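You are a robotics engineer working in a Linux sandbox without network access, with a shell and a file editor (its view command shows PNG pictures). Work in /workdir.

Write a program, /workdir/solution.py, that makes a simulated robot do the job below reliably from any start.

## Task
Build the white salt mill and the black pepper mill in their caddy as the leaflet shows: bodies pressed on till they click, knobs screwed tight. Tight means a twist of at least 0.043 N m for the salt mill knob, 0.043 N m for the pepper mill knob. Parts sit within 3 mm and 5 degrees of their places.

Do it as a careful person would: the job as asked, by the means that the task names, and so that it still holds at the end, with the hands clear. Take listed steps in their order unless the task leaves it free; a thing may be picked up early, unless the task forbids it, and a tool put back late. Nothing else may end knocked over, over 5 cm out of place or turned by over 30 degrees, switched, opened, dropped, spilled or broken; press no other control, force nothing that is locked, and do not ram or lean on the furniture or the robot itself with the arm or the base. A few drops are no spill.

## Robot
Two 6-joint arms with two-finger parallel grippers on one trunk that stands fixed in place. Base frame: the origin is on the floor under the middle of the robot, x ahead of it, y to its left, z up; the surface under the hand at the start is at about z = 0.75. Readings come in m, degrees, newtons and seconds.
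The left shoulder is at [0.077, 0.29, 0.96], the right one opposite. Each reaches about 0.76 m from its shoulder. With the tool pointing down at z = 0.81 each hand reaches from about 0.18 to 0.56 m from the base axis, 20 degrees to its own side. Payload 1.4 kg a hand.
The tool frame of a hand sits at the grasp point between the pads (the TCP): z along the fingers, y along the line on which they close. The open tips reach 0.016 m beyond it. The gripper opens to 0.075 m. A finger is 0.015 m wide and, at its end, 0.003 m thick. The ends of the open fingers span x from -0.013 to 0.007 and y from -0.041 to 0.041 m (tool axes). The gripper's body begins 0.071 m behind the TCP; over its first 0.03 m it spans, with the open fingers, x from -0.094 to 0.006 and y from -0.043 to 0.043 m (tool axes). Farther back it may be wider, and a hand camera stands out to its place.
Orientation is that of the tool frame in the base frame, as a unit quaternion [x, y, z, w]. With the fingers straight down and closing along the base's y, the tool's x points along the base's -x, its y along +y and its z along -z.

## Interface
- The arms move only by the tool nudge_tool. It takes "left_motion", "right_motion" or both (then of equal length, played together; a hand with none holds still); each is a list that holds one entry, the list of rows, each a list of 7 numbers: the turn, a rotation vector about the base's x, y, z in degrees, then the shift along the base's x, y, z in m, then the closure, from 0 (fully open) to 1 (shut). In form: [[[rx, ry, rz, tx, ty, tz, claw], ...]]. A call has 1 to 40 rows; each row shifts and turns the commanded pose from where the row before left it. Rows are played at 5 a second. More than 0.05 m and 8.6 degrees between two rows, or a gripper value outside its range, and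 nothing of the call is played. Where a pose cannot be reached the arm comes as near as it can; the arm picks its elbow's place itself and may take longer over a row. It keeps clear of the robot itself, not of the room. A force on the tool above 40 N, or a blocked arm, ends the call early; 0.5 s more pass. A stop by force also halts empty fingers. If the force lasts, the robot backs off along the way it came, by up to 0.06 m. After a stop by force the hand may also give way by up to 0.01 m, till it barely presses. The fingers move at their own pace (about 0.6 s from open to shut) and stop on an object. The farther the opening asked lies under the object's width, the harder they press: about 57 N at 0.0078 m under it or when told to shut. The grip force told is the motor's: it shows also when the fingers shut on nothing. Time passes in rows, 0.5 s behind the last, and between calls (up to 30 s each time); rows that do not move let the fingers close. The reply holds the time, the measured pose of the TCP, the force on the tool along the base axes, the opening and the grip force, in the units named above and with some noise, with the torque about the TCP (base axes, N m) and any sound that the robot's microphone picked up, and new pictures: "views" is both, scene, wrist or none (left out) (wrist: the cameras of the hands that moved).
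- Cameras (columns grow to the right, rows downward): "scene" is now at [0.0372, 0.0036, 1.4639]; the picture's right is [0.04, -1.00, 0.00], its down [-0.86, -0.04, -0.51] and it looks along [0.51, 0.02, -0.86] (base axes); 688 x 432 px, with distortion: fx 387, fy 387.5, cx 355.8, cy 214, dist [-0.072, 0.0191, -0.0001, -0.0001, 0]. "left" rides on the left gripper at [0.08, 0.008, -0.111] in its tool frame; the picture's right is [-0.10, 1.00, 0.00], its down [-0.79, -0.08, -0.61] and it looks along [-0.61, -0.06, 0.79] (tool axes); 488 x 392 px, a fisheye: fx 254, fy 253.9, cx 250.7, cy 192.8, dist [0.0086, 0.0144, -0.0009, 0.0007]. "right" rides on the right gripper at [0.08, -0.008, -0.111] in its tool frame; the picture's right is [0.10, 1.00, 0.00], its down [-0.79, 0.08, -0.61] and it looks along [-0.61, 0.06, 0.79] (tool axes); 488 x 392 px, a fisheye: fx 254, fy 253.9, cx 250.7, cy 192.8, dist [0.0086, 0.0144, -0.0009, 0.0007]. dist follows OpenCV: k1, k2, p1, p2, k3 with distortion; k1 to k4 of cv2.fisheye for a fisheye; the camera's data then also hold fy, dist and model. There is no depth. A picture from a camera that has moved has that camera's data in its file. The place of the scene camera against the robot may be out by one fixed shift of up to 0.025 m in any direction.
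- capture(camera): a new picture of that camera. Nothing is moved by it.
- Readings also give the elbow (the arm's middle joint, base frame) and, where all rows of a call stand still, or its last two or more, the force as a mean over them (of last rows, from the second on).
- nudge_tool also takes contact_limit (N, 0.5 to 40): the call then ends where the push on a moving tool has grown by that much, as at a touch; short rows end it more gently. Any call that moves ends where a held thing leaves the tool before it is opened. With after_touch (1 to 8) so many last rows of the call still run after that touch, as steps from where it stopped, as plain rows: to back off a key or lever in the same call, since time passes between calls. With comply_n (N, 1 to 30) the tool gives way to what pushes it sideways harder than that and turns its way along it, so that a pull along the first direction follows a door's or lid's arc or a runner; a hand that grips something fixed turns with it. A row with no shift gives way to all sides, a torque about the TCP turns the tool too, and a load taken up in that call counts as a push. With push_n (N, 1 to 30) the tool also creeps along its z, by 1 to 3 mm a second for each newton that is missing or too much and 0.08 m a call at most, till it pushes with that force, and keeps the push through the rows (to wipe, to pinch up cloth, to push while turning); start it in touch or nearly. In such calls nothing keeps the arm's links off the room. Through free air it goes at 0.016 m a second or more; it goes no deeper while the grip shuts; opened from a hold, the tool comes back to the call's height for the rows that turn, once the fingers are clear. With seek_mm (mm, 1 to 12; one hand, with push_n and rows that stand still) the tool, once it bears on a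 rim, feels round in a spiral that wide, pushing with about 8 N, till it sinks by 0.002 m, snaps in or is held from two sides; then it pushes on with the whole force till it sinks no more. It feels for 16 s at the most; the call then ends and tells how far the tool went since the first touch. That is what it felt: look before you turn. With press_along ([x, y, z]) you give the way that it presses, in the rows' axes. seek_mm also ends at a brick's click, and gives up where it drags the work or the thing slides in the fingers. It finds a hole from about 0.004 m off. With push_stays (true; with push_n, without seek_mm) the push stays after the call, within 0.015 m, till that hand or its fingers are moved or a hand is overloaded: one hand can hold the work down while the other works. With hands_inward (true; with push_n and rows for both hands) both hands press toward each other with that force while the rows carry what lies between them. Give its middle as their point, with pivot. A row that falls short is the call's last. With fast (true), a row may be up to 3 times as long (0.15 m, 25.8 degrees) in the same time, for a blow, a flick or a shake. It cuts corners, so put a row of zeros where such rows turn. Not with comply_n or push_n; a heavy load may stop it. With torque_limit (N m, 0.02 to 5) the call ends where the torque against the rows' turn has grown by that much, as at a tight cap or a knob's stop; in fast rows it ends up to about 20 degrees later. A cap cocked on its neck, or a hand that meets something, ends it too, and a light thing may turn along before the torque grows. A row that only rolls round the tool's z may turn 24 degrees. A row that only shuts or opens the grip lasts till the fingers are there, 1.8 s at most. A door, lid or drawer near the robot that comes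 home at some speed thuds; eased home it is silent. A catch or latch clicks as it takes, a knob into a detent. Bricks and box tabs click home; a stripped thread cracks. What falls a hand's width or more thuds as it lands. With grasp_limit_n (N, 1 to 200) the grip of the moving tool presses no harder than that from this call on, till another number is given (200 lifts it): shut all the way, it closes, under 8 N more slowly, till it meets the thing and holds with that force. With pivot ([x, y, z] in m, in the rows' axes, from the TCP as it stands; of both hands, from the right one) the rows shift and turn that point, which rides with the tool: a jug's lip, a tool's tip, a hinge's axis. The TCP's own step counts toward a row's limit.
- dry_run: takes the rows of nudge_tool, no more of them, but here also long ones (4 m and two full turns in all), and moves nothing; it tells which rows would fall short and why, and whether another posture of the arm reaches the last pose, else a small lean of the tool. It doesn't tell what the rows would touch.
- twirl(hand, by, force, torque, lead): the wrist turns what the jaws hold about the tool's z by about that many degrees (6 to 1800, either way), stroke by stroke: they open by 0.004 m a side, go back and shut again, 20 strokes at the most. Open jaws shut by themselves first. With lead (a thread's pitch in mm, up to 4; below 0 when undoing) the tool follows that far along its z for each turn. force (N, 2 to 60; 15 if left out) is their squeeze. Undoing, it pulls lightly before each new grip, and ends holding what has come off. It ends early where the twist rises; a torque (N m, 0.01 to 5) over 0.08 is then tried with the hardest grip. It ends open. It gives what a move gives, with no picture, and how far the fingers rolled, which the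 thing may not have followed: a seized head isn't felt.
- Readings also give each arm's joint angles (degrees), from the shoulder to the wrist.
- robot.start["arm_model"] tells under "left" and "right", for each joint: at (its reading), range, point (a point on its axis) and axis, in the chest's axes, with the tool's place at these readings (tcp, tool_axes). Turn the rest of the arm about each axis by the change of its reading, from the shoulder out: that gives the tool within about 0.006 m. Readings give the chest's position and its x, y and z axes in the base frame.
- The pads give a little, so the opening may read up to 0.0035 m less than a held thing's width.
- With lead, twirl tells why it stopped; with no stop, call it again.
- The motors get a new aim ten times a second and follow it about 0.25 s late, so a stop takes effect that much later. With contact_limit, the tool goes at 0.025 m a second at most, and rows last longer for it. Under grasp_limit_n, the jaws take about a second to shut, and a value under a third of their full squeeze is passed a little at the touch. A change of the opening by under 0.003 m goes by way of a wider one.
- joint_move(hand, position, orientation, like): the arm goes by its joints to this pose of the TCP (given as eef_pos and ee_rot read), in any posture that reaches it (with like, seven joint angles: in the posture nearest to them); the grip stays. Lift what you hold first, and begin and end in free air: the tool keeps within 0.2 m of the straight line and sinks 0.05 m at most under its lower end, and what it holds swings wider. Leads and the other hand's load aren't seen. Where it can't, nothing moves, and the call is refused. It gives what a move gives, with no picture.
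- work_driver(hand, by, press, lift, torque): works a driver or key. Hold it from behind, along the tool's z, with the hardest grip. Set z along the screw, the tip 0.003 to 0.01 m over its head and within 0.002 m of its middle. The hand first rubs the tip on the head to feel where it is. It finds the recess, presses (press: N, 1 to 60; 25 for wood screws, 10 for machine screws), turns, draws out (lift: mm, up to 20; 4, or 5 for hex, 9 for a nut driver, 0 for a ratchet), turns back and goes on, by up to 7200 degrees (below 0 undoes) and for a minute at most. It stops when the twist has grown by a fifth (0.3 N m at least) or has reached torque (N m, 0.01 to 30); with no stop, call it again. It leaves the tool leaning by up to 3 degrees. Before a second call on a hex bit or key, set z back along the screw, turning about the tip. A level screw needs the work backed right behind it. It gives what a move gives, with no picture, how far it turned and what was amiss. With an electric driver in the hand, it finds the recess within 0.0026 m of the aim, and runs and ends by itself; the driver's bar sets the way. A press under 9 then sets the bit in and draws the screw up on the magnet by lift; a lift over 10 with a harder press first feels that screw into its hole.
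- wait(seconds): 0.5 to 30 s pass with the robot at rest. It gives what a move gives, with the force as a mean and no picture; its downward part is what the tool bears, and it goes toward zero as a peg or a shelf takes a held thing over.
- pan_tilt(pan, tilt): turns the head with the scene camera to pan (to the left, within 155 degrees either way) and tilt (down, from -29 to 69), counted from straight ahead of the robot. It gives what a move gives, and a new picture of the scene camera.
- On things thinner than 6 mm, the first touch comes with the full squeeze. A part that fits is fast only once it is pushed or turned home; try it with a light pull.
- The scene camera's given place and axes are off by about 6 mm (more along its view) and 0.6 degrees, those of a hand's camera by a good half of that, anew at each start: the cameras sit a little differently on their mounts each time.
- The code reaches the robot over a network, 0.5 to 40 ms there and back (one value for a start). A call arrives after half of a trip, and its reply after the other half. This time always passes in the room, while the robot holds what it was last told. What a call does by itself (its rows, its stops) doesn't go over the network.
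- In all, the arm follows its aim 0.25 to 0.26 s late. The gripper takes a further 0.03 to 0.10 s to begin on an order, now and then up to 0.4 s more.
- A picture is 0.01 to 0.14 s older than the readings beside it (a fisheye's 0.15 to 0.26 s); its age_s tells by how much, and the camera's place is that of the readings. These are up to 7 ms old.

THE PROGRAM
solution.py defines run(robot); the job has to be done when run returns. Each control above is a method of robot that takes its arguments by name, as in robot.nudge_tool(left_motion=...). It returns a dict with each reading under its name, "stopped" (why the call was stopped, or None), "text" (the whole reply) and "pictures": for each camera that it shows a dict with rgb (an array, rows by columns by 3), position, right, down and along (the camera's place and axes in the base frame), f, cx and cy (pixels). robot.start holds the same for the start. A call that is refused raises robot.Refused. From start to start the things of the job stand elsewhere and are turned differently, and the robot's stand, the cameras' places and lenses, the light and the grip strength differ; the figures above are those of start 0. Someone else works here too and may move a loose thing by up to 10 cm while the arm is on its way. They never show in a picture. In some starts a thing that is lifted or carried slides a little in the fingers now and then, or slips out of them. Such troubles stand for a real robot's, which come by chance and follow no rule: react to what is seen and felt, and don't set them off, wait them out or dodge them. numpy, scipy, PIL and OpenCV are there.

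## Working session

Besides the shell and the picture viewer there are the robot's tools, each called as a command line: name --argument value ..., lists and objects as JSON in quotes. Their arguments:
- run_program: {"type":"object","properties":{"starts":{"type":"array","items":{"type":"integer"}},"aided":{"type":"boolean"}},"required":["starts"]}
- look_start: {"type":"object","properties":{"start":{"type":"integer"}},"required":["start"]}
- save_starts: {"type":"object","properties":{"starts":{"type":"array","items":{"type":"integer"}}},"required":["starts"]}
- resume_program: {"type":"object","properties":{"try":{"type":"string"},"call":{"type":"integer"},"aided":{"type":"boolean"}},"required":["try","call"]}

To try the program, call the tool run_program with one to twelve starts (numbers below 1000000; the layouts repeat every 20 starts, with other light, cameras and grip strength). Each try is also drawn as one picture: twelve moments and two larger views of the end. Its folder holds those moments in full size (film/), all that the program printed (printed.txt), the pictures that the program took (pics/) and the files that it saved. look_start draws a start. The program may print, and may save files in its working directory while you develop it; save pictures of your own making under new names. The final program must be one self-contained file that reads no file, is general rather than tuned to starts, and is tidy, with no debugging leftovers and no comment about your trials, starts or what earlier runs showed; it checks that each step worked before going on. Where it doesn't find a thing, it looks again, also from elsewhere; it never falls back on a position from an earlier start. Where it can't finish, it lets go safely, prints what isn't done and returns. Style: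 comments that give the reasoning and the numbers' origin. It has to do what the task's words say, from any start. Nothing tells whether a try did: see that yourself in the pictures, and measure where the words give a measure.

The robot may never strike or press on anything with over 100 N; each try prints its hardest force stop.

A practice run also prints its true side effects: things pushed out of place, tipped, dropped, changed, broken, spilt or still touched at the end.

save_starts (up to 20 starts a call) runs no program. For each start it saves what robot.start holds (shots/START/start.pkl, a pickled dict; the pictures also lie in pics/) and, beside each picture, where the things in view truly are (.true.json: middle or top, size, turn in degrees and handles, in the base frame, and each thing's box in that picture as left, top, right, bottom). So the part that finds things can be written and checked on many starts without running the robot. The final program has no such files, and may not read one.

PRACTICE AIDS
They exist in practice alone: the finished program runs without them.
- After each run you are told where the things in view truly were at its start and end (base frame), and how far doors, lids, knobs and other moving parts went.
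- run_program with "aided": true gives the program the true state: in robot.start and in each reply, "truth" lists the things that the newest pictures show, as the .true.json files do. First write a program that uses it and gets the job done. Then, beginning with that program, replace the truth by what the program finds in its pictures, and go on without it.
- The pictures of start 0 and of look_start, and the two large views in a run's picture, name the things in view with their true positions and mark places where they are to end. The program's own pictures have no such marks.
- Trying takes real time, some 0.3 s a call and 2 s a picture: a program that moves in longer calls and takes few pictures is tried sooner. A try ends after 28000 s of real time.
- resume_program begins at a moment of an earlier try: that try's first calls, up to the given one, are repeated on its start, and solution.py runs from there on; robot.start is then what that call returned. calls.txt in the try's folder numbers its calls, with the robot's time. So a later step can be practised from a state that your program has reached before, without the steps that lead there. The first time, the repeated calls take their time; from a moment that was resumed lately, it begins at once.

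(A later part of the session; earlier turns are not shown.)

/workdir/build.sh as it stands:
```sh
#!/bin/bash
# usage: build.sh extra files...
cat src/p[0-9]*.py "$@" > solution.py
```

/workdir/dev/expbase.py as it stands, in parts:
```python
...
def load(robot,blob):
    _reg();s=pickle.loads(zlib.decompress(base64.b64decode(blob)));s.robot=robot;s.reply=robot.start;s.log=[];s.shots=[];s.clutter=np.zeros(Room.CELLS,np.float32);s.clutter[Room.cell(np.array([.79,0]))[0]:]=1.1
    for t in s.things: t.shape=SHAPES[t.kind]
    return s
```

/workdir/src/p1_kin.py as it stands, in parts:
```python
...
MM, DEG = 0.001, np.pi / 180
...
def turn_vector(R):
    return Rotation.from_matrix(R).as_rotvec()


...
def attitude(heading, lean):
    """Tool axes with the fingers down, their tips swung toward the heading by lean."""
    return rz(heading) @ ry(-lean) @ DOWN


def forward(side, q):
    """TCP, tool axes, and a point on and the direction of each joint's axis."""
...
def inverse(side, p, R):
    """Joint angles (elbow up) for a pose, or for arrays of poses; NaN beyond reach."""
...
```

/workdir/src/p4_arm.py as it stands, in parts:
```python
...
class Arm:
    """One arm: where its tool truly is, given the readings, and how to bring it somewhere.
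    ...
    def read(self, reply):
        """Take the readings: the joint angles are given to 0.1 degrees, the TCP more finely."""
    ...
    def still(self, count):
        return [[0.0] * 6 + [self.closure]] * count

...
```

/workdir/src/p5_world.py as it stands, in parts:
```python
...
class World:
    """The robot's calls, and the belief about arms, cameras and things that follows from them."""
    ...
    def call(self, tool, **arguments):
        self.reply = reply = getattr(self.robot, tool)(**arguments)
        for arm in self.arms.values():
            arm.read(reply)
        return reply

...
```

View /workdir/start0/pics/000_scene.png

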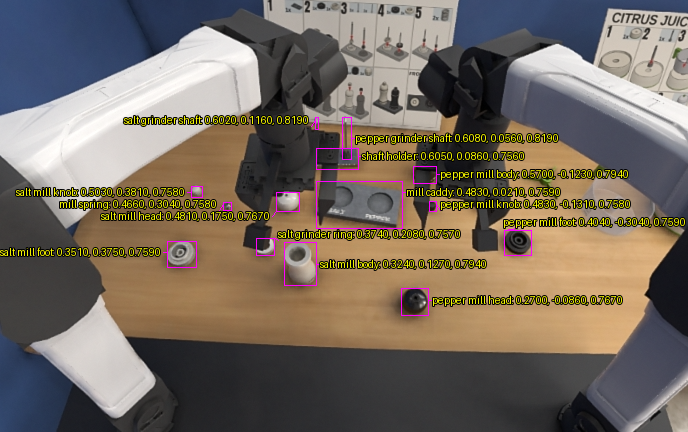

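```bash
cd /workdir && cat dev/exp1.py | head -40; ls runs; for r in runs/*; do echo $r $(stat -c '%y' $r/printed.txt | cut -c12-19) $(tail -1 $r/calls.txt | cut -c1-80); done; cat tmp/fric.py | head -40
```

```text
def run(robot):
    b=Bot(robot)
    rng=np.random.default_rng(1)
    park={h:(np.array([.22,.50*SIDE[h],.99]),ori(50*SIDE[h],0)) for h in SIDE}
    for h in SIDE: b.goq(h,ik(h,*park[h]))
    b.log.append(('scene',None,None,robot.capture(camera='scene')))
    for h in SIDE:
        s=SIDE[h];Q=[]
        while len(Q)<16:
            p=np.array([rng.uniform(.3,.56),s*rng.uniform(-.08,.36),rng.uniform(.93,.98)])
            rad=np.degrees(np.arctan2(p[1]-.3*s,p[0]-.06))
            k=len(Q)%4
            if k==0: az,t=rng.uniform(-20,20),rng.uniform(0,35)
            elif k==1: az,t=rng.uniform(-80,80),rng.uniform(-10,20)
            elif k==2: az,t=rng.uniform(90,120),rng.uniform(-45,-10)
            else: az,t=-rng.uniform(90,120),rng.uniform(-45,-10)
            q=ik(h,p,ori(rad+az,t))
            if ok(q,4) and q[2]>np.radians(-62): Q.append(q)
        Q.sort(key=lambda q:q[5])
        for i,q in enumerate(Q):
            q0=ik(h,*b.cmd[h])
            low=min(fk(h,q0+(q-q0)*k/10)[0][2] for k in range(11))
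            if low<.92: print('low',low);continue
            b.goq(h,q,still=2,views='wrist')
            if i%8==3:
                for sg in(1,-1):
                    b.goq(h,q+np.radians(sg*3)*np.array([1,.6,.6,.6,1,0.3]))
                    b.goq(h,q,still=2,views='wrist')
        q=ik(h,np.array([.40,.2*s,.95]),ori(-15*s,10));b.goq(h,q,still=2)
        if h=='left':
            for d in list(np.arange(0,2.01,.25))+list(np.arange(1.75,-2.01,-.25))+list(np.arange(-1.75,.6,.25)):
                r=b.goq(h,q+np.radians(d))
                print('ramp',d,np.degrees(q_of(h,r)-q),r[h+'_force'])
            for k in range(3):
                r=robot.wait(seconds=3);print('wait',np.degrees(q_of(h,r)-q),r[h+'_eef_pos'])
        b.goq(h,ik(h,*park[h]))
    pickle.dump(b.log,open('log.pkl','wb'))
002_start3
003_start12
003_start3
003_start4
004_start4
005_start4
006_start4
007_start4
008_start0
009_start4
010_start4
runs/002_start3 19:23:03 37 67.7 s nudge_tool
runs/003_start12 19:32:03 93 158.4 s nudge_tool
runs/003_start3 19:31:54 93 145.2 s nudge_tool
runs/003_start4 19:32:04 93 161.6 s nudge_tool
runs/004_start4
runs/005_start4 19:57:51 4 6.2 s nudge_tool
runs/006_start4 19:59:29 11 26.5 s nudge_tool
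runs/007_start4 20:04:48 105 170.4 s nudge_tool
runs/008_start0 20:30:57 167 388.4 s nudge_tool
runs/009_start4 21:13:50 36 80.0 s nudge_tool
runs/010_start4 21:44:08 102 271.7 s nudge_tool
exec(open('/workdir/dev/lib.py').read())
def data(run):
    L=pickle.load(open(f'runs/{run}/log.pkl','rb'));w=World(type('R',(),dict(start=L[0])));out=[];ok={h:True for h in SIDE}
    for i,r in enumerate(L[1:],1):
        for h,a in w.arms.items():
            q0=a.q.copy();a.read(r);rows=r['args'].get(h+'_motion')
            if not rows: continue
            p,R=a.aim;Q=[inverse(a.side,p,R)]
            for row in rows[0]: p=p+row[3:6];R=turn(np.array(row[:3])*DEG)@R;Q.append(inverse(a.side,p,R))
            a.aim=p,R
            if r['stopped'] or 'out of reach' in r['text']: a.aim=a.read_pose;continue
            if 'push_n' in r['args']: ok[h]=False
            if not ok[h]: continue
            P,_,pts,ax=forward(a.side,a.q);J=np.c_[np.cross(ax,P-pts),ax]
            Q=np.array(Q);d=np.diff(Q,axis=0);way=np.array([np.sign(x[np.abs(x)>.1*DEG][-1]) if (np.abs(x)>.1*DEG).any() else 0 for x in d.T])
            out.append(dict(i=i,h=h,lag=(Q[-1]-a.q)/DEG,tau=J@np.r_[a.force,a.moment],load=a.loads,moved=(a.q-q0)/DEG,way=way,n=len(d),still=int((np.abs(d).max(1)<1e-9).sum()),mean=h+'_mean force' in r,F=a.force,q=a.q/DEG))
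    return out
if __name__=='__main__':
  for run in('007_start4','008_start0','010_start4'):
    D=data(run);A=lambda k:np.array([d[k] for d in D]);lag,tau,load,moved,way=map(A,('lag','tau','load','moved','way'))
    print(run,len(D))
    for j in range(6):
        k=np.abs(lag).max(1)<4;c=np.linalg.lstsq(np.c_[tau[k,j],np.ones(k.sum()),load[k,j]],lag[k,j],rcond=None)[0];res=lag[k,j]-np.c_[tau[k,j],np.ones(k.sum()),load[k,j]]@c
        print(' J%d lag = %.2f*tau %+.2f %+.2f*load  res %.2f  sd lag %.2f sd tau %.2f load %.1f..%.1f'%(j+1,*c,res.std(),lag[k,j].std(),tau[k,j].std(),load[:,j].min(),load[:,j].max()),end=' | ')
        k=(np.abs(moved[:,j])>.8)&(np.sign(moved[:,j])==way[:,j])&(np.abs(lag).max(1)<4);X=np.c_[way[k,j],way[k,j]*np.abs(load[k,j]),np.ones(k.sum()),load[k,j]];c=np.linalg.lstsq(X,lag[k,j],rcond=1e-6)[0]
        print('f0 %.2f f1 %.3f b %.2f bl %.3f res %.2f n %d'%(*c,(lag[k,j]-X@c).std(),k.sum()))stat: cannot statx 'runs/004_start4/printed.txt': No such file or directory
tail: cannot open 'runs/004_start4/calls.txt' for reading: No such file or directory
```

```bash
cd /workdir && grep -E 'ramp|wait' runs/003_start3/printed.txt | cut -c1-110 | head -42; grep -E 'ramp|wait' runs/003_start4/printed.txt | cut -c1-70 | head -26
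```

```text
ramp 0.0 [  6.6351  14.2861 -11.161    8.5722  -5.5318 -74.2148] [3.4, -1.0, 0.6]
ramp 0.25 [  6.8351  14.2861 -10.961    8.5722  -5.1318 -74.2148] [2.8, -1.4, 1.2]
ramp 0.5 [  7.0351  14.2861 -10.861    8.5722  -4.6318 -74.1148] [2.0, -0.1, 1.1]
ramp 0.75 [  7.3351  14.2861 -10.561    8.5722  -4.7318 -74.0148] [3.4, -0.8, 0.2]
ramp 1.0 [  7.4351  14.3861 -10.561    8.7722  -4.3318 -73.5148] [0.2, -0.8, -0.5]
ramp 1.25 [  7.7351  14.5861 -10.561    8.7722  -3.9318 -73.2148] [0.1, -0.5, 0.4]
ramp 1.5 [  7.9351  14.8861 -10.661    9.0722  -3.6318 -72.8148] [-0.7, -0.5, 0.0]
ramp 1.75 [  8.2351  15.2861 -10.561    9.4722  -3.4318 -72.6148] [-4.1, 0.4, -1.3]
ramp 2.0 [  8.4351  15.4861 -10.161    9.6722  -2.9318 -72.1148] [-0.9, -0.8, 0.1]
ramp 1.75 [  8.4351  15.4861 -10.161    9.5722  -3.0318 -72.2148] [-0.6, 0.6, 0.5]
ramp 1.5 [  8.1351  15.4861 -10.161    9.6722  -3.0318 -72.2148] [-0.6, 0.2, 0.2]
ramp 1.25 [  8.1351  15.4861 -10.161    9.6722  -3.2318 -72.4148] [-2.4, 0.1, -1.4]
ramp 1.0 [  7.9351  15.3861 -10.161    9.5722  -3.2318 -73.0148] [0.5, 0.3, -1.5]
ramp 0.75 [  7.7351  15.0861 -10.161    9.0722  -3.6318 -73.4148] [3.6, -1.1, 0.2]
ramp 0.5 [  7.5351  14.7861 -10.161    8.6722  -3.8318 -73.8148] [2.0, -0.5, 0.6]
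ramp 0.25 [  7.3351  14.4861 -10.161    8.6722  -4.2318 -74.2148] [2.0, 0.0, -0.1]
ramp 0.0 [  7.0351  14.1861 -10.161    8.4722  -4.5318 -74.2148] [0.8, 0.2, -1.6]
ramp -0.25 [  6.7351  13.8861 -10.161    8.3722  -4.5318 -74.4148] [2.5, -0.4, -1.0]
ramp -0.5 [  6.6351  13.6861 -10.461    8.2722  -4.8318 -74.8148] [-0.5, -0.3, -1.0]
ramp -0.75 [  6.4351  13.2861 -10.561    8.0722  -5.1318 -75.0148] [1.4, -0.4, -1.4]
ramp -1.0 [  6.2351  12.5861 -10.561    7.5722  -5.6318 -75.5148] [-1.5, 0.2, -1.6]
ramp -1.25 [  5.9351  12.2861 -10.561    7.4722  -5.9318 -76.0148] [2.6, -1.2, -1.0]
ramp -1.5 [  5.6351  11.9861 -10.561    7.1722  -6.1318 -76.3148] [3.5, 0.0, 0.0]
ramp -1.75 [  5.4351  11.5861 -10.561    6.7722  -6.5318 -76.7148] [4.7, -0.5, 0.2]
ramp -2.0 [  5.1351  10.8861 -10.461    6.3722  -6.6318 -76.8148] [4.7, -0.9, 0.5]
ramp -1.75 [  5.3351  10.8861 -10.461    6.3722  -6.6318 -76.8148] [2.1, -0.4, 0.8]
ramp -1.5 [  5.4351  10.9861 -10.761    6.7722  -6.4318 -76.5148] [-5.3, 0.0, -1.5]
ramp -1.25 [  5.4351  10.9861 -10.761    6.7722  -6.5318 -76.5148] [-2.5, -1.3, -0.5]
ramp -1.0 [  5.6351  10.9861 -10.661    6.7722  -6.3318 -76.1148] [-0.6, 0.0, 0.4]
ramp -0.75 [  5.9351  11.0861 -10.661    6.7722  -6.3318 -75.8148] [-0.6, -1.2, 0.3]
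ramp -0.5 [  6.2351  11.2861 -10.361    6.9722  -5.9318 -75.7148] [0.5, -0.1, 1.8]
ramp -0.25 [  6.3351  11.9861 -10.461    7.1722  -5.6318 -75.1148] [-2.5, 0.0, 0.6]
ramp 0.0 [  6.5351  12.4861 -10.461    7.5722  -5.2318 -74.8148] [-2.2, 0.4, -0.7]
ramp 0.25 [  6.7351  12.9861 -10.461    7.8722  -4.8318 -74.6148] [-1.2, 1.3, -1.2]
ramp 0.5 [  7.1351  13.1861 -10.461    7.9722  -4.9318 -74.3148] [-2.1, -0.5, 0.2]
wait [  7.1351  13.1861 -10.461    7.9722  -4.9318 -74.3148] [0.4534, 0.2651, 0.9134]
wait [  7.1351  13.1861 -10.461    7.9722  -4.9318 -74.3148] [0.4533, 0.2652, 0.9133]
wait [  7.1351  13.2861 -10.461    7.9722  -4.8318 -74.3148] [0.4532, 0.2653, 0.9131]
ramp 0.0 [-0.2649  0.5861 -0.461   0.8722 -0.6318  0.3852] [2.3, 0.0, 
ramp 0.25 [-0.1649  0.6861 -0.461   0.8722 -0.1318  0.4852] [1.1, -1.4
ramp 0.5 [-0.0649  0.6861  0.139   0.8722  0.3682  0.5852] [1.1, -0.4,
ramp 0.75 [0.3351 0.6861 1.039  0.8722 0.4682 0.4852] [-1.5, 0.3, -1.2
ramp 1.0 [0.7351 0.5861 1.139  0.8722 0.3682 0.5852] [1.2, -1.0, 1.0]
ramp 1.25 [0.9351 0.6861 1.139  1.2722 0.7682 0.7852] [-2.3, 0.8, -0.8
ramp 1.5 [1.2351 0.6861 1.339  1.1722 0.9682 1.1852] [0.0, -0.4, 1.5]
ramp 1.75 [1.4351 0.9861 1.539  1.3722 1.5682 1.3852] [-1.0, -0.2, -0.
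ramp 2.0 [1.6351 1.1861 1.839  1.4722 1.5682 1.6852] [1.0, -0.6, 0.7]
ramp 1.75 [1.4351 1.1861 1.839  1.4722 1.5682 1.6852] [0.4, 0.7, 0.7]
ramp 1.5 [1.6351 1.1861 1.839  1.4722 1.4682 1.5852] [-0.6, 0.3, -0.4]
ramp 1.25 [1.4351 1.1861 1.739  1.4722 1.4682 1.5852] [-1.6, 1.1, -1.8
ramp 1.0 [1.3351 1.1861 1.539  1.3722 1.3682 1.2852] [-1.2, 0.0, -0.1]
ramp 0.75 [1.2351 1.1861 1.439  1.2722 1.1682 1.1852] [0.6, 0.9, -0.7]
ramp 0.5 [0.8351 1.0861 1.239  0.9722 1.1682 0.8852] [-1.5, 1.7, -2.3]
ramp 0.25 [0.6351 0.9861 1.039  0.7722 0.9682 0.7852] [-1.0, 0.7, -1.8
ramp 0.0 [0.4351 0.3861 0.639  0.2722 0.4682 0.0852] [1.1, 0.6, 0.1]
ramp -0.25 [0.0351 0.1861 0.339  0.1722 0.4682 0.0852] [-2.3, 1.2, -1.
ramp -0.5 [-0.1649  0.0861  0.039  -0.1278  0.0682 -0.0148] [2.1, -0.6
ramp -0.75 [-0.4649  0.0861 -0.061  -0.2278 -0.1318 -0.3148] [2.5, -0.
ramp -1.0 [-0.6649 -0.2139 -0.461  -0.5278 -0.4318 -0.5148] [-0.2, 0.6
ramp -1.25 [-0.9649 -0.4139 -0.761  -0.6278 -0.7318 -0.9148] [3.2, -0.
ramp -1.5 [-1.4649 -0.7139 -0.761  -0.9278 -0.8318 -0.9148] [1.1, -0.4
ramp -1.75 [-1.4649 -1.2139 -1.061  -1.3278 -1.1318 -1.2148] [1.4, 0.0
ramp -2.0 [-1.6649 -1.4139 -1.261  -1.6278 -1.5318 -1.6148] [1.0, 0.4,
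ramp -1.75 [-1.6649 -1.3139 -1.261  -1.6278 -1.4318 -1.6148] [0.6, -0.
```

```bash
cd /workdir && cat > dev/exp5.py <<'EOF'
import pickle
np.set_printoptions(precision=2,suppress=True,linewidth=200)
def run(robot):
    w=World(robot);A=list(w.arms.values());log=[]
    def go(tag,aims,still=0,**k):
        m={}
        for a,qs in zip(A,aims):
            rows=[]
            for q in qs:
                b=forward(a.side,q)[:2];rows.append([*map(float,np.r_[turn_vector(b[1]@a.aim[1].T)/DEG,b[0]-a.aim[0]]),0.0]);a.aim=b
            m[a.name+'_motion']=[rows+a.still(still)]
        r=w.call('nudge_tool',**m,**k)
        log.append(dict(tag=tag,q=[a.q.copy() for a in A],aim=[inverse(a.side,*a.aim) for a in A],F=[np.r_[a.force,a.moment] for a in A],t=r['time'],stopped=r['stopped'],pose=[a.read_pose for a in A]))
    Q=[inverse(1,np.array([.42,.25,.93]),attitude(0,0)),inverse(-1,np.array([.56,-.2,.93]),attitude(.2,25*DEG))]
    def to(tag,d,n=1,**k):
        go(tag,[np.linspace(inverse(a.side,*a.aim),q+np.array(d)*DEG,n+1)[1:] for a,q in zip(A,Q)],**k)
    to('go',-2,14);to('go',0,4)
    for k in range(6): go('still',[[],[]],2)
    for k in range(14): to('tiny',.001*(k+1))
    for k in range(30): to('creep',.05*(k+1))
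    for k in range(12): to('creep6',1.5+.1*(k+1),6)
    for k in range(12): to('creepstill',2.7+.1*(k+1),1,still=3)
    for k in range(14): to('limit',3.9+.1*(k+1),1,contact_limit=40)
    for k in range(10): to('back',-2,4);to('repeat',0,4)
    for k in range(10):
        to('back',2*(-1)**k,3)
        amp=np.linspace(2,.3,8)*(-1.)**np.arange(8)
        go('dither',[[q+x*Arm.FRICTION for x in np.repeat(amp,2)]+[q] for q in Q])
    for k in range(10):
        to('back',2*(-1)**k,3)
        amp=np.linspace(3.5,.3,16)*(-1.)**np.arange(16)
        go('dither1',[[q+x*Arm.FRICTION for x in amp]+[q] for q in Q])
    pickle.dump((Q,log),open('log.pkl','wb'))
EOF
./build.sh dev/exp5.py
```

```text
(no output)
```

run_program --starts '[4,7]'

```text
start 4: the program crashed; ended at 125 s after 114 calls; force stops 0; side effects: none; picture: runs/011_start4/film.png
truly, at the start (base frame, m): mill caddy middle [0.356, -0.012, 0.759], turned 177.0 degrees; salt mill foot middle [0.504, 0.216, 0.759], turned 128.0 degrees; salt grinder shaft middle [0.525, 0.117, 0.819], turned -87.0 degrees; salt grinder ring middle [0.695, 0.359, 0.757], turned -3.0 degrees; mill spring middle [0.425, 0.165, 0.758], turned 1.0 degrees; salt mill head middle [0.615, 0.033, 0.767], turned 9.0 degrees; pepper mill foot middle [0.384, -0.246, 0.759], turned -7.0 degrees; pepper grinder shaft middle [0.528, 0.057, 0.819], turned -87.0 degrees; pepper grinder ring middle [0.587, -0.246, 0.757], turned -12.0 degrees; mill spring middle [0.703, -0.303, 0.758], turned -147.0 degrees; pepper mill head middle [0.531, -0.154, 0.767], turned 16.0 degrees; salt mill body middle [0.516, 0.319, 0.794], turned -105.0 degrees; salt mill knob middle [0.405, 0.124, 0.758], turned -29.0 degrees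; pepper mill body middle [0.53, -0.034, 0.794], turned 167.0 degrees; pepper mill knob middle [0.502, -0.241, 0.758], turned 51.0 degrees; shaft holder middle [0.527, 0.087, 0.756], turned -87.0 degrees
truly, at the end (base frame, m): mill caddy middle [0.356, -0.012, 0.759], turned 177.0 degrees; salt mill foot middle [0.504, 0.216, 0.759], turned 128.0 degrees; salt grinder shaft middle [0.525, 0.117, 0.819], turned -87.0 degrees; salt grinder ring middle [0.695, 0.359, 0.757], turned -3.0 degrees; mill spring middle [0.425, 0.165, 0.758], turned 1.0 degrees; salt mill head middle [0.615, 0.033, 0.767], turned 9.0 degrees; pepper mill foot middle [0.384, -0.246, 0.759], turned -7.0 degrees; pepper grinder shaft middle [0.528, 0.057, 0.819], turned -87.0 degrees; pepper grinder ring middle [0.587, -0.246, 0.757], turned -12.0 degrees; mill spring middle [0.703, -0.303, 0.758], turned -147.0 degrees; pepper mill head middle [0.531, -0.154, 0.767], turned 16.0 degrees; salt mill body middle [0.516, 0.319, 0.794], turned -105.0 degrees; salt mill knob middle [0.405, 0.124, 0.758], turned -29.0 degrees; pepper mill body middle [0.53, -0.034, 0.794], turned 167.0 degrees; pepper mill knob middle [0.502, -0.241, 0.758], turned 51.0 degrees; shaft holder middle [0.527, 0.087, 0.756], turned -87.0 degrees
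Traceback (most recent call last):
  File "solution.py", line 1067, in run
    go('dither',[[q+x*Arm.FRICTION for x in np.repeat(amp,2)]+[q] for q in Q])
    ~~^^^^^^^^^^^^^^^^^^^^^^^^^^^^^^^^^^^^^^^^^^^^^^^^^^^^^^^^^^^^^^^^^^^^^^^^
  File "solution.py", line 1051, in go
    r=w.call('nudge_tool',**m,**k)
  File "solution.py", line 734, in call
    self.reply = reply = getattr(self.robot, tool)(**arguments)
                         ~~~~~~~~~~~~~~~~~~~~~~~~~^^^^^^^^^^^^^
Refused: row 1 steps farther than a row can; nothing moved

start 7: the program crashed; ended at 123 s after 114 calls; force stops 0; side effects: none; picture: runs/011_start7/film.png
truly, at the start (base frame, m): mill caddy middle [0.435, 0.024, 0.759], turned 154.0 degrees; salt mill foot middle [0.365, 0.205, 0.759], turned -130.0 degrees; salt grinder shaft middle [0.611, -0.01, 0.819], turned -88.0 degrees; salt grinder ring middle [0.446, 0.179, 0.757], turned 157.0 degrees; mill spring middle [0.518, 0.161, 0.758], turned 105.0 degrees; salt mill head middle [0.529, 0.394, 0.767], turned 151.0 degrees; pepper mill foot middle [0.643, -0.268, 0.759], turned -56.0 degrees; pepper grinder shaft middle [0.612, -0.07, 0.819], turned -88.0 degrees; pepper grinder ring middle [0.445, -0.133, 0.757], turned 162.0 degrees; mill spring middle [0.322, -0.089, 0.758], turned -82.0 degrees; pepper mill head middle [0.503, -0.23, 0.767], turned -175.0 degrees; salt mill body middle [0.614, 0.177, 0.794], turned 153.0 degrees; salt mill knob middle [0.387, 0.394, 0.758], turned 165.0 degrees; pepper mill body middle [0.587, -0.148, 0.794], turned 1.0 degrees; pepper mill knob middle [0.406, -0.298, 0.758], turned 75.0 degrees; juicer jug middle [0.504, -0.523, 0.78], turned -174.0 degrees
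truly, at the end (base frame, m): mill caddy middle [0.435, 0.024, 0.759], turned 154.0 degrees; salt mill foot middle [0.365, 0.205, 0.759], turned -130.0 degrees; salt grinder shaft middle [0.611, -0.01, 0.819], turned -88.0 degrees; salt grinder ring middle [0.446, 0.179, 0.757], turned 157.0 degrees; mill spring middle [0.518, 0.161, 0.758], turned 105.0 degrees; salt mill head middle [0.529, 0.394, 0.767], turned 151.0 degrees; pepper mill foot middle [0.643, -0.268, 0.759], turned -56.0 degrees; pepper grinder shaft middle [0.612, -0.07, 0.819], turned -88.0 degrees; pepper grinder ring middle [0.445, -0.133, 0.757], turned 162.0 degrees; mill spring middle [0.322, -0.089, 0.758], turned -82.0 degrees; pepper mill head middle [0.503, -0.23, 0.767], turned -175.0 degrees; salt mill body middle [0.614, 0.177, 0.794], turned 153.0 degrees; salt mill knob middle [0.387, 0.394, 0.758], turned 165.0 degrees; pepper mill body middle [0.587, -0.148, 0.794], turned 1.0 degrees; pepper mill knob middle [0.406, -0.298, 0.758], turned 75.0 degrees; pulp sweep middle [0.572, -0.406, 0.757], turned -40.0 degrees
Traceback (most recent call last):
  File "solution.py", line 1067, in run
    go('dither',[[q+x*Arm.FRICTION for x in np.repeat(amp,2)]+[q] for q in Q])
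    ~~^^^^^^^^^^^^^^^^^^^^^^^^^^^^^^^^^^^^^^^^^^^^^^^^^^^^^^^^^^^^^^^^^^^^^^^^
  File "solution.py", line 1051, in go
    r=w.call('nudge_tool',**m,**k)
  File "solution.py", line 734, in call
    self.reply = reply = getattr(self.robot, tool)(**arguments)
                         ~~~~~~~~~~~~~~~~~~~~~~~~~^^^^^^^^^^^^^
Refused: row 1 steps farther than a row can; nothing moved
```

```bash
cd /workdir && python3 - <<'EOF'
s=open('dev/exp5.py').read()
s=s.replace("to('back',2*(-1)**k,3)","to('back',2*(-1)**k,3);to('back',0,2)").replace("np.linspace(2,.3,8)","np.linspace(1.8,.3,8)").replace("np.linspace(3.5,.3,16)","np.linspace(2.3,.3,16)")
s=s.replace("for x in np.repeat(amp,2)]","for x in np.repeat(amp,2)*np.tile([.8,1],8)]")
s=s.replace("        r=w.call(","        pickle.dump((Q,log),open('log.pkl','wb'))\n        r=w.call(")
s=s.replace("    for k in range(10): to('back',-2,4)","    to('back',0,4)\n    for k in range(10): to('back',-2,4)")
open('dev/exp5.py','w').write(s)
EOF
./build.sh dev/exp5.py
```

```text
(no output)
```

run_program --starts '[4]' --aided true

```text
start 4: the program crashed; ended at 186 s after 144 calls; force stops 0; side effects: none; picture: runs/012_start4/film.png
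truly, at the start (base frame, m): mill caddy middle [0.356, -0.012, 0.759], turned 177.0 degrees; salt mill foot middle [0.504, 0.216, 0.759], turned 128.0 degrees; salt grinder shaft middle [0.525, 0.117, 0.819], turned -87.0 degrees; salt grinder ring middle [0.695, 0.359, 0.757], turned -3.0 degrees; mill spring middle [0.425, 0.165, 0.758], turned 1.0 degrees; salt mill head middle [0.615, 0.033, 0.767], turned 9.0 degrees; pepper mill foot middle [0.384, -0.246, 0.759], turned -7.0 degrees; pepper grinder shaft middle [0.528, 0.057, 0.819], turned -87.0 degrees; pepper grinder ring middle [0.587, -0.246, 0.757], turned -12.0 degrees; mill spring middle [0.703, -0.303, 0.758], turned -147.0 degrees; pepper mill head middle [0.531, -0.154, 0.767], turned 16.0 degrees; salt mill body middle [0.516, 0.319, 0.794], turned -105.0 degrees; salt mill knob middle [0.405, 0.124, 0.758], turned -29.0 degrees; pepper mill body middle [0.53, -0.034, 0.794], turned 167.0 degrees; pepper mill knob middle [0.502, -0.241, 0.758], turned 51.0 degrees; shaft holder middle [0.527, 0.087, 0.756], turned -87.0 degrees
truly, at the end (base frame, m): mill caddy middle [0.356, -0.012, 0.759], turned 177.0 degrees; salt mill foot middle [0.504, 0.216, 0.759], turned 128.0 degrees; salt grinder shaft middle [0.525, 0.117, 0.819], turned -87.0 degrees; salt grinder ring middle [0.695, 0.359, 0.757], turned -3.0 degrees; mill spring middle [0.425, 0.165, 0.758], turned 1.0 degrees; salt mill head middle [0.615, 0.033, 0.767], turned 9.0 degrees; pepper mill foot middle [0.384, -0.246, 0.759], turned -7.0 degrees; pepper grinder shaft middle [0.528, 0.057, 0.819], turned -87.0 degrees; pepper grinder ring middle [0.587, -0.246, 0.757], turned -12.0 degrees; mill spring middle [0.703, -0.303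, 0.758], turned -147.0 degrees; pepper mill head middle [0.531, -0.154, 0.767], turned 16.0 degrees; salt mill body middle [0.516, 0.319, 0.794], turned -105.0 degrees; salt mill knob middle [0.405, 0.124, 0.758], turned -29.0 degrees; pepper mill body middle [0.53, -0.034, 0.794], turned 167.0 degrees; pepper mill knob middle [0.502, -0.241, 0.758], turned 51.0 degrees; shaft holder middle [0.527, 0.087, 0.756], turned -87.0 degrees
Traceback (most recent call last):
  File "solution.py", line 1073, in run
    go('dither1',[[q+x*Arm.FRICTION for x in amp]+[q] for q in Q])
    ~~^^^^^^^^^^^^^^^^^^^^^^^^^^^^^^^^^^^^^^^^^^^^^^^^^^^^^^^^^^^^
  File "solution.py", line 1052, in go
    r=w.call('nudge_tool',**m,**k)
  File "solution.py", line 734, in call
    self.reply = reply = getattr(self.robot, tool)(**arguments)
                         ~~~~~~~~~~~~~~~~~~~~~~~~~^^^^^^^^^^^^^
Refused: row 2 steps farther than a row can; nothing moved
```

```bash
cd /workdir && cat > tmp/an5.py <<'EOF'
import pickle,numpy as np
np.set_printoptions(precision=2,suppress=True,linewidth=220,sign=' ',floatmode='fixed')
Q,L=pickle.load(open('runs/012_start4/log.pkl','rb'));D=180/np.pi
for i,l in enumerate(L):
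    if l['tag'] in('back','go') or (l['tag'] in('creep',) and i%2): continue
    print('%-10s %.2f'%(l['tag'],(l['aim'][0]-Q[0])[0]*D),(l['q'][0]-Q[0])*D,(l['q'][1]-Q[1])*D)
EOF
python3 tmp/an5.py | sed 's/  */ /g'
```

```text
still 0.00 [-0.23 -0.84 -0.04 -0.76 -0.38 -0.34] [-0.15 -0.59 -0.10 -0.54 -0.64 -0.44]
still 0.00 [-0.22 -0.83 -0.03 -0.77 -0.38 -0.35] [-0.14 -0.58 -0.10 -0.55 -0.64 -0.38]
still 0.00 [-0.24 -0.78 -0.06 -0.71 -0.33 -0.34] [-0.14 -0.58 -0.10 -0.55 -0.64 -0.38]
still 0.00 [-0.23 -0.78 -0.06 -0.71 -0.33 -0.34] [-0.13 -0.56 -0.09 -0.55 -0.64 -0.39]
still 0.00 [-0.23 -0.77 -0.05 -0.72 -0.33 -0.34] [-0.13 -0.57 -0.08 -0.55 -0.64 -0.39]
still 0.00 [-0.24 -0.78 -0.04 -0.71 -0.29 -0.34] [-0.12 -0.56 -0.08 -0.55 -0.64 -0.40]
tiny 0.00 [-0.24 -0.77 -0.03 -0.72 -0.29 -0.34] [-0.12 -0.55 -0.08 -0.56 -0.64 -0.40]
tiny 0.00 [-0.23 -0.77 -0.03 -0.72 -0.28 -0.35] [-0.10 -0.56 -0.07 -0.55 -0.64 -0.40]
tiny 0.00 [-0.23 -0.77 -0.01 -0.72 -0.28 -0.35] [-0.10 -0.56 -0.07 -0.55 -0.64 -0.40]
tiny 0.00 [-0.20 -0.75 -0.03 -0.69 -0.35 -0.36] [-0.10 -0.55 -0.06 -0.56 -0.64 -0.40]
tiny 0.01 [-0.21 -0.75 -0.04 -0.69 -0.36 -0.29] [-0.09 -0.55 -0.06 -0.56 -0.64 -0.41]
tiny 0.01 [-0.21 -0.75 -0.02 -0.68 -0.37 -0.29] [-0.09 -0.55 -0.05 -0.55 -0.64 -0.41]
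tiny 0.01 [-0.19 -0.76 -0.02 -0.68 -0.38 -0.30] [-0.09 -0.54 -0.07 -0.52 -0.63 -0.41]
tiny 0.01 [-0.19 -0.75 -0.01 -0.69 -0.38 -0.30] [-0.08 -0.51 -0.10 -0.49 -0.63 -0.42]
tiny 0.01 [-0.19 -0.75 -0.00 -0.69 -0.38 -0.30] [-0.08 -0.51 -0.10 -0.49 -0.63 -0.42]
tiny 0.01 [-0.18 -0.77 0.05 -0.72 -0.37 -0.30] [-0.08 -0.51 -0.10 -0.49 -0.63 -0.42]
tiny 0.01 [-0.18 -0.77 0.05 -0.72 -0.37 -0.30] [-0.07 -0.51 -0.09 -0.49 -0.63 -0.42]
tiny 0.01 [-0.18 -0.77 0.05 -0.72 -0.37 -0.30] [-0.07 -0.51 -0.09 -0.49 -0.63 -0.42]
tiny 0.01 [-0.18 -0.74 0.04 -0.69 -0.38 -0.30] [-0.07 -0.49 -0.11 -0.47 -0.63 -0.36]
tiny 0.01 [-0.16 -0.74 0.04 -0.69 -0.38 -0.31] [-0.07 -0.48 -0.11 -0.48 -0.58 -0.36]
creep 0.05 [-0.16 -0.73 0.05 -0.70 -0.38 -0.31] [-0.07 -0.51 0.02 -0.54 -0.58 -0.36]
creep 0.15 [-0.15 -0.56 0.28 -0.27 -0.41 -0.32] [-0.02 -0.54 0.05 -0.29 -0.49 -0.03]
creep 0.25 [-0.10 -0.52 0.29 -0.34 -0.05 0.01] [ 0.08 -0.53 0.52 -0.03 -0.07 0.03]
creep 0.35 [ 0.05 -0.38 0.28 -0.07 -0.09 0.06] [ 0.09 -0.48 0.59 0.04 -0.02 0.08]
creep 0.45 [ 0.19 -0.12 0.31 0.19 0.20 0.04] [ 0.17 -0.48 0.65 0.05 0.08 0.46]
creep 0.55 [ 0.33 -0.18 0.36 0.14 0.19 0.03] [ 0.26 0.06 0.17 0.83 0.06 0.58]
creep 0.65 [ 0.55 0.03 0.38 0.35 0.14 0.29] [ 0.44 -0.01 0.72 0.76 0.12 0.53]
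creep 0.75 [ 0.58 -0.01 0.59 0.39 0.48 0.34] [ 0.58 0.03 0.74 0.78 0.16 0.58]
creep 0.85 [ 0.63 0.14 1.03 0.53 0.48 0.39] [ 0.70 0.33 0.32 1.25 0.22 0.57]
creep 0.95 [ 0.70 0.27 1.02 0.45 0.49 0.56] [ 0.67 0.33 0.59 1.20 0.80 0.95]
creep 1.05 [ 0.87 0.23 1.08 0.45 0.82 0.64] [ 0.72 0.35 1.34 1.09 0.72 0.93]
creep 1.15 [ 0.88 0.44 1.09 0.67 0.72 0.63] [ 0.87 0.36 1.39 1.02 0.78 1.31]
creep 1.25 [ 1.04 0.80 1.07 1.15 1.12 0.72] [ 0.99 0.46 1.43 1.25 1.01 1.27]
creep 1.35 [ 1.17 0.79 1.11 1.10 1.02 0.93] [ 0.99 0.51 1.42 1.28 1.12 1.26]
creep 1.45 [ 1.33 0.77 1.23 0.97 1.02 0.97] [ 1.16 0.59 1.62 1.29 1.11 1.30]
creep6 1.60 [ 1.51 1.01 1.26 1.48 1.29 1.20] [ 1.31 0.58 1.62 1.35 1.14 1.60]
creep6 1.70 [ 1.70 1.29 1.27 1.64 1.33 1.19] [ 1.32 0.87 1.70 1.81 1.18 1.58]
creep6 1.80 [ 1.83 1.24 1.32 1.53 1.45 1.22] [ 1.32 0.80 1.93 1.76 1.64 1.87]
creep6 1.90 [ 1.88 1.53 1.25 2.00 1.63 1.20] [ 1.43 1.24 1.74 2.35 1.61 2.10]
creep6 2.00 [ 2.00 1.58 1.24 2.17 1.55 1.49] [ 1.54 1.14 1.90 2.23 1.61 2.10]
creep6 2.10 [ 2.02 1.90 1.19 2.42 1.62 1.48] [ 1.64 1.22 2.09 2.32 1.97 2.29]
creep6 2.20 [ 2.23 1.85 1.21 2.32 1.64 1.53] [ 1.73 1.24 2.61 2.28 1.92 2.31]
creep6 2.30 [ 2.20 2.19 1.20 2.59 1.91 1.67] [ 1.75 1.15 2.74 2.17 2.00 2.67]
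creep6 2.40 [ 2.25 2.15 1.29 2.47 1.94 1.64] [ 1.77 1.34 2.59 2.34 2.31 2.58]
creep6 2.50 [ 2.45 2.41 1.16 2.90 1.90 1.92] [ 1.91 1.22 2.77 2.26 2.33 2.90]
creep6 2.60 [ 2.44 2.44 1.18 2.89 2.21 2.05] [ 2.02 1.34 2.84 2.63 2.35 2.89]
creep6 2.70 [ 2.53 2.94 0.96 3.39 2.16 1.96] [ 1.94 1.34 3.04 2.54 2.53 3.12]
creepstill 2.80 [ 2.63 2.96 0.95 3.47 2.15 2.23] [ 2.09 1.55 2.96 2.74 2.65 3.15]
creepstill 2.90 [ 2.76 3.30 0.89 3.96 2.43 2.24] [ 2.22 1.57 2.96 2.84 2.67 3.48]
creepstill 3.00 [ 2.85 3.26 0.97 3.89 2.38 2.37] [ 2.40 1.55 3.11 2.85 2.66 3.41]
creepstill 3.10 [ 2.83 3.22 1.54 3.75 2.42 2.39] [ 2.47 1.61 3.33 2.84 3.14 3.43]
creepstill 3.20 [ 2.82 3.26 1.50 4.06 2.70 2.88] [ 2.54 1.61 3.37 2.83 3.09 3.47]
creepstill 3.30 [ 2.97 3.22 1.55 3.99 2.73 2.86] [ 2.60 2.00 3.33 3.16 3.31 3.80]
creepstill 3.40 [ 3.02 3.59 1.45 4.43 2.86 3.18] [ 2.68 1.94 3.99 3.14 3.26 3.77]
creepstill 3.50 [ 3.07 3.57 1.50 4.41 2.88 3.15] [ 2.85 2.34 3.81 3.54 3.24 3.97]
creepstill 3.60 [ 3.43 3.91 1.46 4.53 2.87 3.15] [ 3.03 2.26 3.98 3.48 3.22 3.93]
creepstill 3.70 [ 3.45 3.87 1.69 4.45 3.18 3.37] [ 3.04 2.36 4.35 3.72 3.57 4.22]
creepstill 3.80 [ 3.66 3.96 1.67 4.58 3.17 3.39] [ 3.11 2.53 4.35 3.76 3.57 4.22]
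creepstill 3.90 [ 3.62 3.99 1.70 4.63 3.44 3.62] [ 3.20 2.52 4.38 3.71 3.56 4.23]
limit 4.00 [ 3.72 4.17 1.79 4.87 3.34 3.63] [ 3.26 2.51 4.40 3.72 3.64 4.46]
limit 4.10 [ 3.88 4.16 1.98 4.79 3.41 3.57] [ 3.37 2.49 4.49 3.83 4.02 4.54]
limit 4.20 [ 3.96 4.27 2.25 4.92 3.60 3.80] [ 3.50 2.54 4.93 3.82 4.03 4.44]
limit 4.30 [ 4.16 4.35 2.28 4.95 3.59 3.79] [ 3.59 2.65 4.89 3.93 3.99 4.78]
limit 4.40 [ 4.18 4.60 2.22 4.98 3.79 3.94] [ 3.78 2.62 5.28 3.86 4.06 4.73]
limit 4.50 [ 4.28 4.55 2.52 4.99 3.84 4.07] [ 3.83 2.86 5.27 4.18 4.02 4.72]
limit 4.60 [ 4.35 4.97 2.43 5.29 4.03 3.98] [ 3.87 3.10 5.23 4.33 4.51 4.96]
limit 4.70 [ 4.50 5.04 2.47 5.43 4.06 4.04] [ 3.99 3.15 5.52 4.31 4.53 5.07]
limit 4.80 [ 4.74 5.03 2.53 5.50 4.11 4.16] [ 4.02 3.53 5.32 4.77 4.63 5.38]
limit 4.90 [ 4.75 5.10 2.78 5.51 4.30 4.28] [ 4.21 3.46 5.43 4.69 4.62 5.34]
limit 5.00 [ 4.81 5.02 3.07 5.61 4.27 4.37] [ 4.33 3.94 5.21 5.15 4.65 5.35]
limit 5.10 [ 4.77 5.02 3.07 5.65 4.53 4.88] [ 4.42 3.85 5.33 5.08 5.03 5.78]
limit 5.20 [ 4.97 5.29 3.29 5.83 4.50 4.85] [ 4.54 3.93 5.92 5.26 4.96 5.72]
limit 5.30 [ 5.04 5.26 3.42 5.82 4.82 4.95] [ 4.75 3.85 6.02 5.18 4.98 5.62]
repeat 0.00 [-0.19 0.26 -2.14 0.71 -0.70 -0.84] [-0.70 -0.90 -0.78 0.19 -0.18 0.40]
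repeat 0.00 [-0.34 0.13 -2.41 0.60 -0.60 -0.67] [-0.65 -0.92 -0.94 -0.04 -0.28 0.24]
repeat 0.00 [-0.35 0.31 -2.84 0.77 -0.53 -0.77] [-0.76 -1.29 -0.37 -0.42 -0.05 0.16]
repeat 0.00 [-0.17 0.36 -2.14 0.77 -0.70 -0.63] [-0.75 -1.18 -0.19 -0.45 -0.27 0.19]
repeat 0.00 [-0.24 0.19 -2.30 0.82 -0.74 -0.88] [-0.68 -1.05 -0.78 -0.18 -0.22 0.30]
repeat 0.00 [-0.15 0.14 -2.10 0.50 -0.77 -0.86] [-0.62 -1.14 0.03 -0.35 -0.25 0.32]
repeat 0.00 [-0.37 0.37 -2.90 0.86 -0.61 -0.44] [-0.68 -1.33 0.04 -0.54 -0.21 0.20]
repeat 0.00 [-0.25 0.35 -2.56 0.70 -0.66 -0.66] [-0.69 -1.40 0.32 -0.74 -0.11 0.25]
repeat 0.00 [-0.21 0.40 -2.56 0.74 -0.73 -0.68] [-0.69 -1.27 -0.17 -0.56 -0.14 0.46]
repeat 0.00 [-0.13 0.44 -2.66 0.92 -0.68 -0.44] [-0.76 -1.40 -0.02 -0.66 0.02 0.37]
dither 0.00 [ 0.04 1.17 -2.22 1.22 -0.23 -0.16] [-0.28 -0.04 0.79 -0.17 0.21 0.49]
dither 0.00 [-0.06 1.47 -2.10 1.30 -0.16 -0.27] [-0.37 -0.26 0.56 0.05 0.26 0.58]
dither 0.00 [-0.06 1.41 -2.25 1.31 -0.19 -0.16] [-0.21 -0.09 0.93 -0.22 0.24 0.45]
dither 0.00 [ 0.09 1.44 -2.42 1.56 -0.25 -0.19] [-0.34 -0.43 0.72 0.01 0.24 0.46]
dither 0.00 [ 0.08 1.27 -2.41 1.42 -0.16 -0.18] [-0.16 -0.24 0.79 -0.08 0.27 0.38]
dither 0.00 [ 0.16 1.52 -2.36 1.48 -0.30 -0.38] [-0.34 -0.27 0.67 0.06 0.36 0.55]
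dither 0.00 [ 0.04 1.68 -2.18 1.46 -0.22 -0.16] [-0.22 -0.37 1.33 -0.55 0.21 0.31]
dither 0.00 [ 0.11 1.77 -2.62 1.33 -0.19 -0.13] [-0.31 -0.73 0.88 -0.18 0.22 0.45]
dither 0.00 [ 0.25 1.60 -2.53 1.67 -0.36 -0.14] [-0.21 -0.86 1.40 -0.65 0.04 0.30]
dither 0.00 [ 0.07 1.46 -2.53 1.54 -0.14 -0.06] [-0.35 -0.78 0.72 -0.25 0.32 0.35]
```

```bash
cd /workdir && cat > tmp/an5b.py <<'EOF'
exec(open('/workdir/dev/lib.py').read())
Q,L=pickle.load(open('runs/012_start4/log.pkl','rb'))
N={'creep6':6,'repeat':4}
for h,side in ((0,1),(1,-1)):
  print('arm',h)
  for i,l in enumerate(L):
    if i%6==2 or l['tag']=='repeat' and i%3==0:
        p,R=forward(side,l['aim'][h])[:2];pr,Rr=l['pose'][h]
        print(i,l['tag'],(pr-p)*1000,turn_vector(Rr@R.T)/DEG,l['F'][h])
EOF
python3 tmp/an5b.py | sed 's/  */ /g'; head -5 runs/012_start4/calls.txt
```

```text
arm 0
2 still [ 3.4 -2.8 4.7] [-0.57 -1.6 -0.57] [-0.2 -0.26 0.69 -0.04 -0.04 -0.03]
8 tiny [ 3.21 -2.51 4.31] [-0.46 -1.49 -0.57] [-0.39 -0.16 0.93 -0.03 -0.01 -0.02]
14 tiny [ 3.06 -2.57 4.26] [-0.58 -1.4 -0.47] [-0.54 -0.56 0.99 -0.01 -0.05 -0.03]
20 tiny [ 2.9 -2.52 4.02] [-0.59 -1.3 -0.48] [-0.27 -0.22 0.28 -0.04 -0.05 -0.02]
26 creep [ 2.29 -3.17 4.02] [-0.45 -1.29 -0.61] [-0.6 0.3 0.4 -0.03 -0.01 -0.03]
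32 creep [ 2.71 -2.4 4.73] [-0.52 -1.23 -0.75] [ 0. -1.5 1.6 0.02 -0.02 0.01]
38 creep [ 0.67 -2.2 3.29] [-0.47 -0.82 -0.65] [-4.4 0.1 -0.9 -0.01 -0.06 -0.02]
44 creep [ 2.37 -2.78 3.89] [-0.65 -1.22 -0.77] [-0.3 0.7 0.3 -0.02 -0.03 0.03]
50 creep [ 3.3 -1.93 4.23] [-0.59 -1.28 -0.55] [ 0.1 0.2 0.8 -0.02 0. -0.02]
56 creep6 [ 3.03 -1.2 5.06] [-0.54 -0.9 -0.45] [-3.1 0.8 -0.5 0.01 -0.05 0.05]
62 creep6 [ 5.41 -2.13 5.67] [-0.54 -1.23 -0.66] [-1.6 -0.8 0.5 -0.06 0. -0.04]
68 creepstill [ 4.22 -3.75 5.86] [-0.57 -0.77 -0.59] [-1.42 0.04 -0.1 -0.03 -0.03 -0.03]
74 creepstill [ 6.73 -2.75 6.31] [-0.77 -1.12 -0.4 ] [-1.12 -0.19 0.45 -0.04 0. 0.03]
80 limit [ 7.85 -3.04 5.75] [-0.77 -1.34 -0.54] [-3.2 0.6 0. -0.01 -0.04 -0.01]
86 limit [ 6.76 -3.01 5.86] [-0.9 -1.2 -0.61] [-0.5 -0.7 1.9 -0.05 -0.06 -0.04]
92 repeat [ 5.9 -3.4 6.9] [-0.8 -1.03 -1.03] [-0.4 -0.2 0.6 0. 0.03 -0.08]
96 repeat [ 8.5 -4.3 9.2] [-0.69 -1.72 -1.15] [-0.9 -0.7 0.7 -0.04 -0.01 -0.06]
98 repeat [ 5.6 -3.4 6.3] [-0.8 -0.92 -0.8 ] [-3.3 0.1 -0.1 -0.1 -0.08 -0.09]
102 repeat [ 6.6 -3.4 7.3] [-0.92 -1.37 -1.03] [ 1.1 -0.7 0.9 -0.07 -0.04 0. ]
104 repeat [ 8.3 -4.9 9.1] [-0.8 -1.6 -0.8] [ 0.7 -0.2 1. -0.04 -0.04 -0.01]
108 repeat [ 7.5 -3.9 7.7] [-0.92 -1.26 -0.92] [-3.1 0.1 -0.1 -0.06 -0.05 -0.04]
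110 repeat [ 7.3 -3.4 7.9] [-0.8 -1.15 -0.57] [-3.4 0.5 -1. -0.03 -0.1 0.01]
116 dither [ 3. -1. -0.2] [-0.11 0.69 -0.34] [ 3. -0.2 -0.2 0. 0.03 -0.05]
122 dither [ 3.4 -0.4 1.3] [-0.23 0.57 -0.11] [ 1.4 1. -0.2 -0.02 0.02 -0.01]
128 dither [3.5 0. 0.6] [-0.23 0.69 -0.23] [ 1.2 -0.9 0.5 0.03 0. -0.01]
134 dither [ 5.1 -0.4 -0.2] [-0.11 0.46 0. ] [ 4.2 -0.1 1. 0.02 -0.01 -0.03]
140 dither [ 4. -0.4 1.5] [-0.11 0.46 0. ] [3.4 0.4 0.8 0. 0.05 0.03]
arm 1
2 still [ 3.4 -2.3 6.2] [-0.12 -1.24 -0.82] [-1.17 -0.15 0.2 0.02 -0.02 0. ]
8 tiny [ 3.31 -2.01 5.82] [-0.14 -1.25 -0.71] [-0.81 -0.31 -0.02 0. -0.04 -0.04]
14 tiny [ 3.17 -1.86 5.71] [-0.15 -1.16 -0.72] [-0.68 -0.56 0.23 0.01 -0.04 -0.03]
20 tiny [ 3.14 -1.72 5.6 ] [-0.18 -1.18 -0.62] [-0.86 -0.26 0.05 0. -0.04 -0.06]
26 creep [ 0.97 -2.17 5.46] [-0.06 -0.74 -0.53] [ 3. 0.3 1.3 -0.01 0.05 0.02]
32 creep [ 1.43 -3.86 5.91] [-0.29 -0.75 -0.43] [ 3.5 -0.1 0.9 0. 0.06 0.02]
38 creep [ 1.45 -2.7 6.82] [-0.34 -0.72 -0.66] [ 0.2 -0.5 0.4 -0.04 0. -0.03]
44 creep [ 1.03 -3.51 5.46] [-0.28 -0.73 -0.25] [-0.3 -0.9 0. 0.01 -0.01 0. ]
50 creep [ 1.46 -3.17 6.35] [-0.07 -0.92 -0.53] [-3.1 -0.1 -0.3 -0.01 -0.02 -0.02]
56 creep6 [ 1.5 -4.95 7.37] [-0.25 -0.79 -0.47] [ 0.3 -0.8 0.1 0.03 0.02 0. ]
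62 creep6 [ 1.62 -5.69 8.97] [-0.07 -1.1 -0.35] [-0.8 -0.8 1.2 -0.06 -0.03 0.01]
68 creepstill [ 4.24 -5.15 12.13] [ 0.21 -1.77 -0.44] [ 0.59 0.04 1.08 -0.01 0. -0.02]
74 creepstill [ 1.15 -6.63 7.46] [-0.15 -0.88 -0.31] [-3.56 -1.07 -0.31 -0.01 0.01 -0.02]
80 limit [ 2.63 -5.83 9.95] [ 0. -1.45 -0.38] [-1.2 0.2 0.6 0.01 -0.05 -0.02]
86 limit [ 2.08 -6.34 7.2 ] [-0.2 -0.8 -0.4] [-3. -0.3 -0.1 -0.02 -0.02 -0.01]
92 repeat [ 3.9 -6.4 11.8] [-0.06 -1.49 -0.45] [ 2.2 -0.5 1.2 -0.01 -0.03 -0.01]
96 repeat [ 4.9 -6.2 13.6] [ 0.27 -2.04 -0.63] [ 1.5 0.3 0.8 -0.02 0. -0.04]
98 repeat [ 4.5 -6.9 11.7] [ 0.03 -1.84 -0.67] [ 2.2 0.4 2. -0.02 0.02 -0.03]
102 repeat [ 3. -6. 10.] [-0.06 -1.49 -0.45] [ 3.1 0.7 1.3 0.02 -0.02 0. ]
104 repeat [ 3.9 -6.2 11.8] [ 0.11 -1.83 -0.54] [ 2.9 0.9 1.8 -0.02 0. 0. ]
108 repeat [ 4.7 -6.1 12.5] [ 0.09 -2.06 -0.32] [-2.2 0.5 -0.3 -0.03 -0.06 -0.04]
110 repeat [ 4.6 -6.2 12.9] [ 0.22 -2.05 -0.41] [-1.8 -1.1 -0.2 -0.02 -0.01 -0.01]
116 dither [-1.7 -3.4 -0.9] [-0.05 0.27 0.29] [ 0.2 0.6 0.1 -0.01 0. 0.02]
122 dither [-2.1 -3.2 -0.3] [-0.02 0.28 0.18] [ 1.9 1.2 0.5 -0.02 0.05 -0.01]
128 dither [-2.3 -2.9 -1.4] [0.05 0.4 0.32] [-1.9 -1. -1.2 0.03 -0.01 -0.01]
134 dither [-1.8 -2.9 1.6] [0. 0.03 0.19] [ 1. 0.7 -0.5 0.01 0.01 0. ]
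140 dither [-0.9 -2.7 3. ] [ 0.17 -0.29 0.09] [ 2.9 0.2 0.7 0. 0.06 -0.03]
1 3.4 s nudge_tool
2 4.8 s nudge_tool
3 5.7 s nudge_tool
4 6.7 s nudge_tool
5 7.6 s nudge_tool
```

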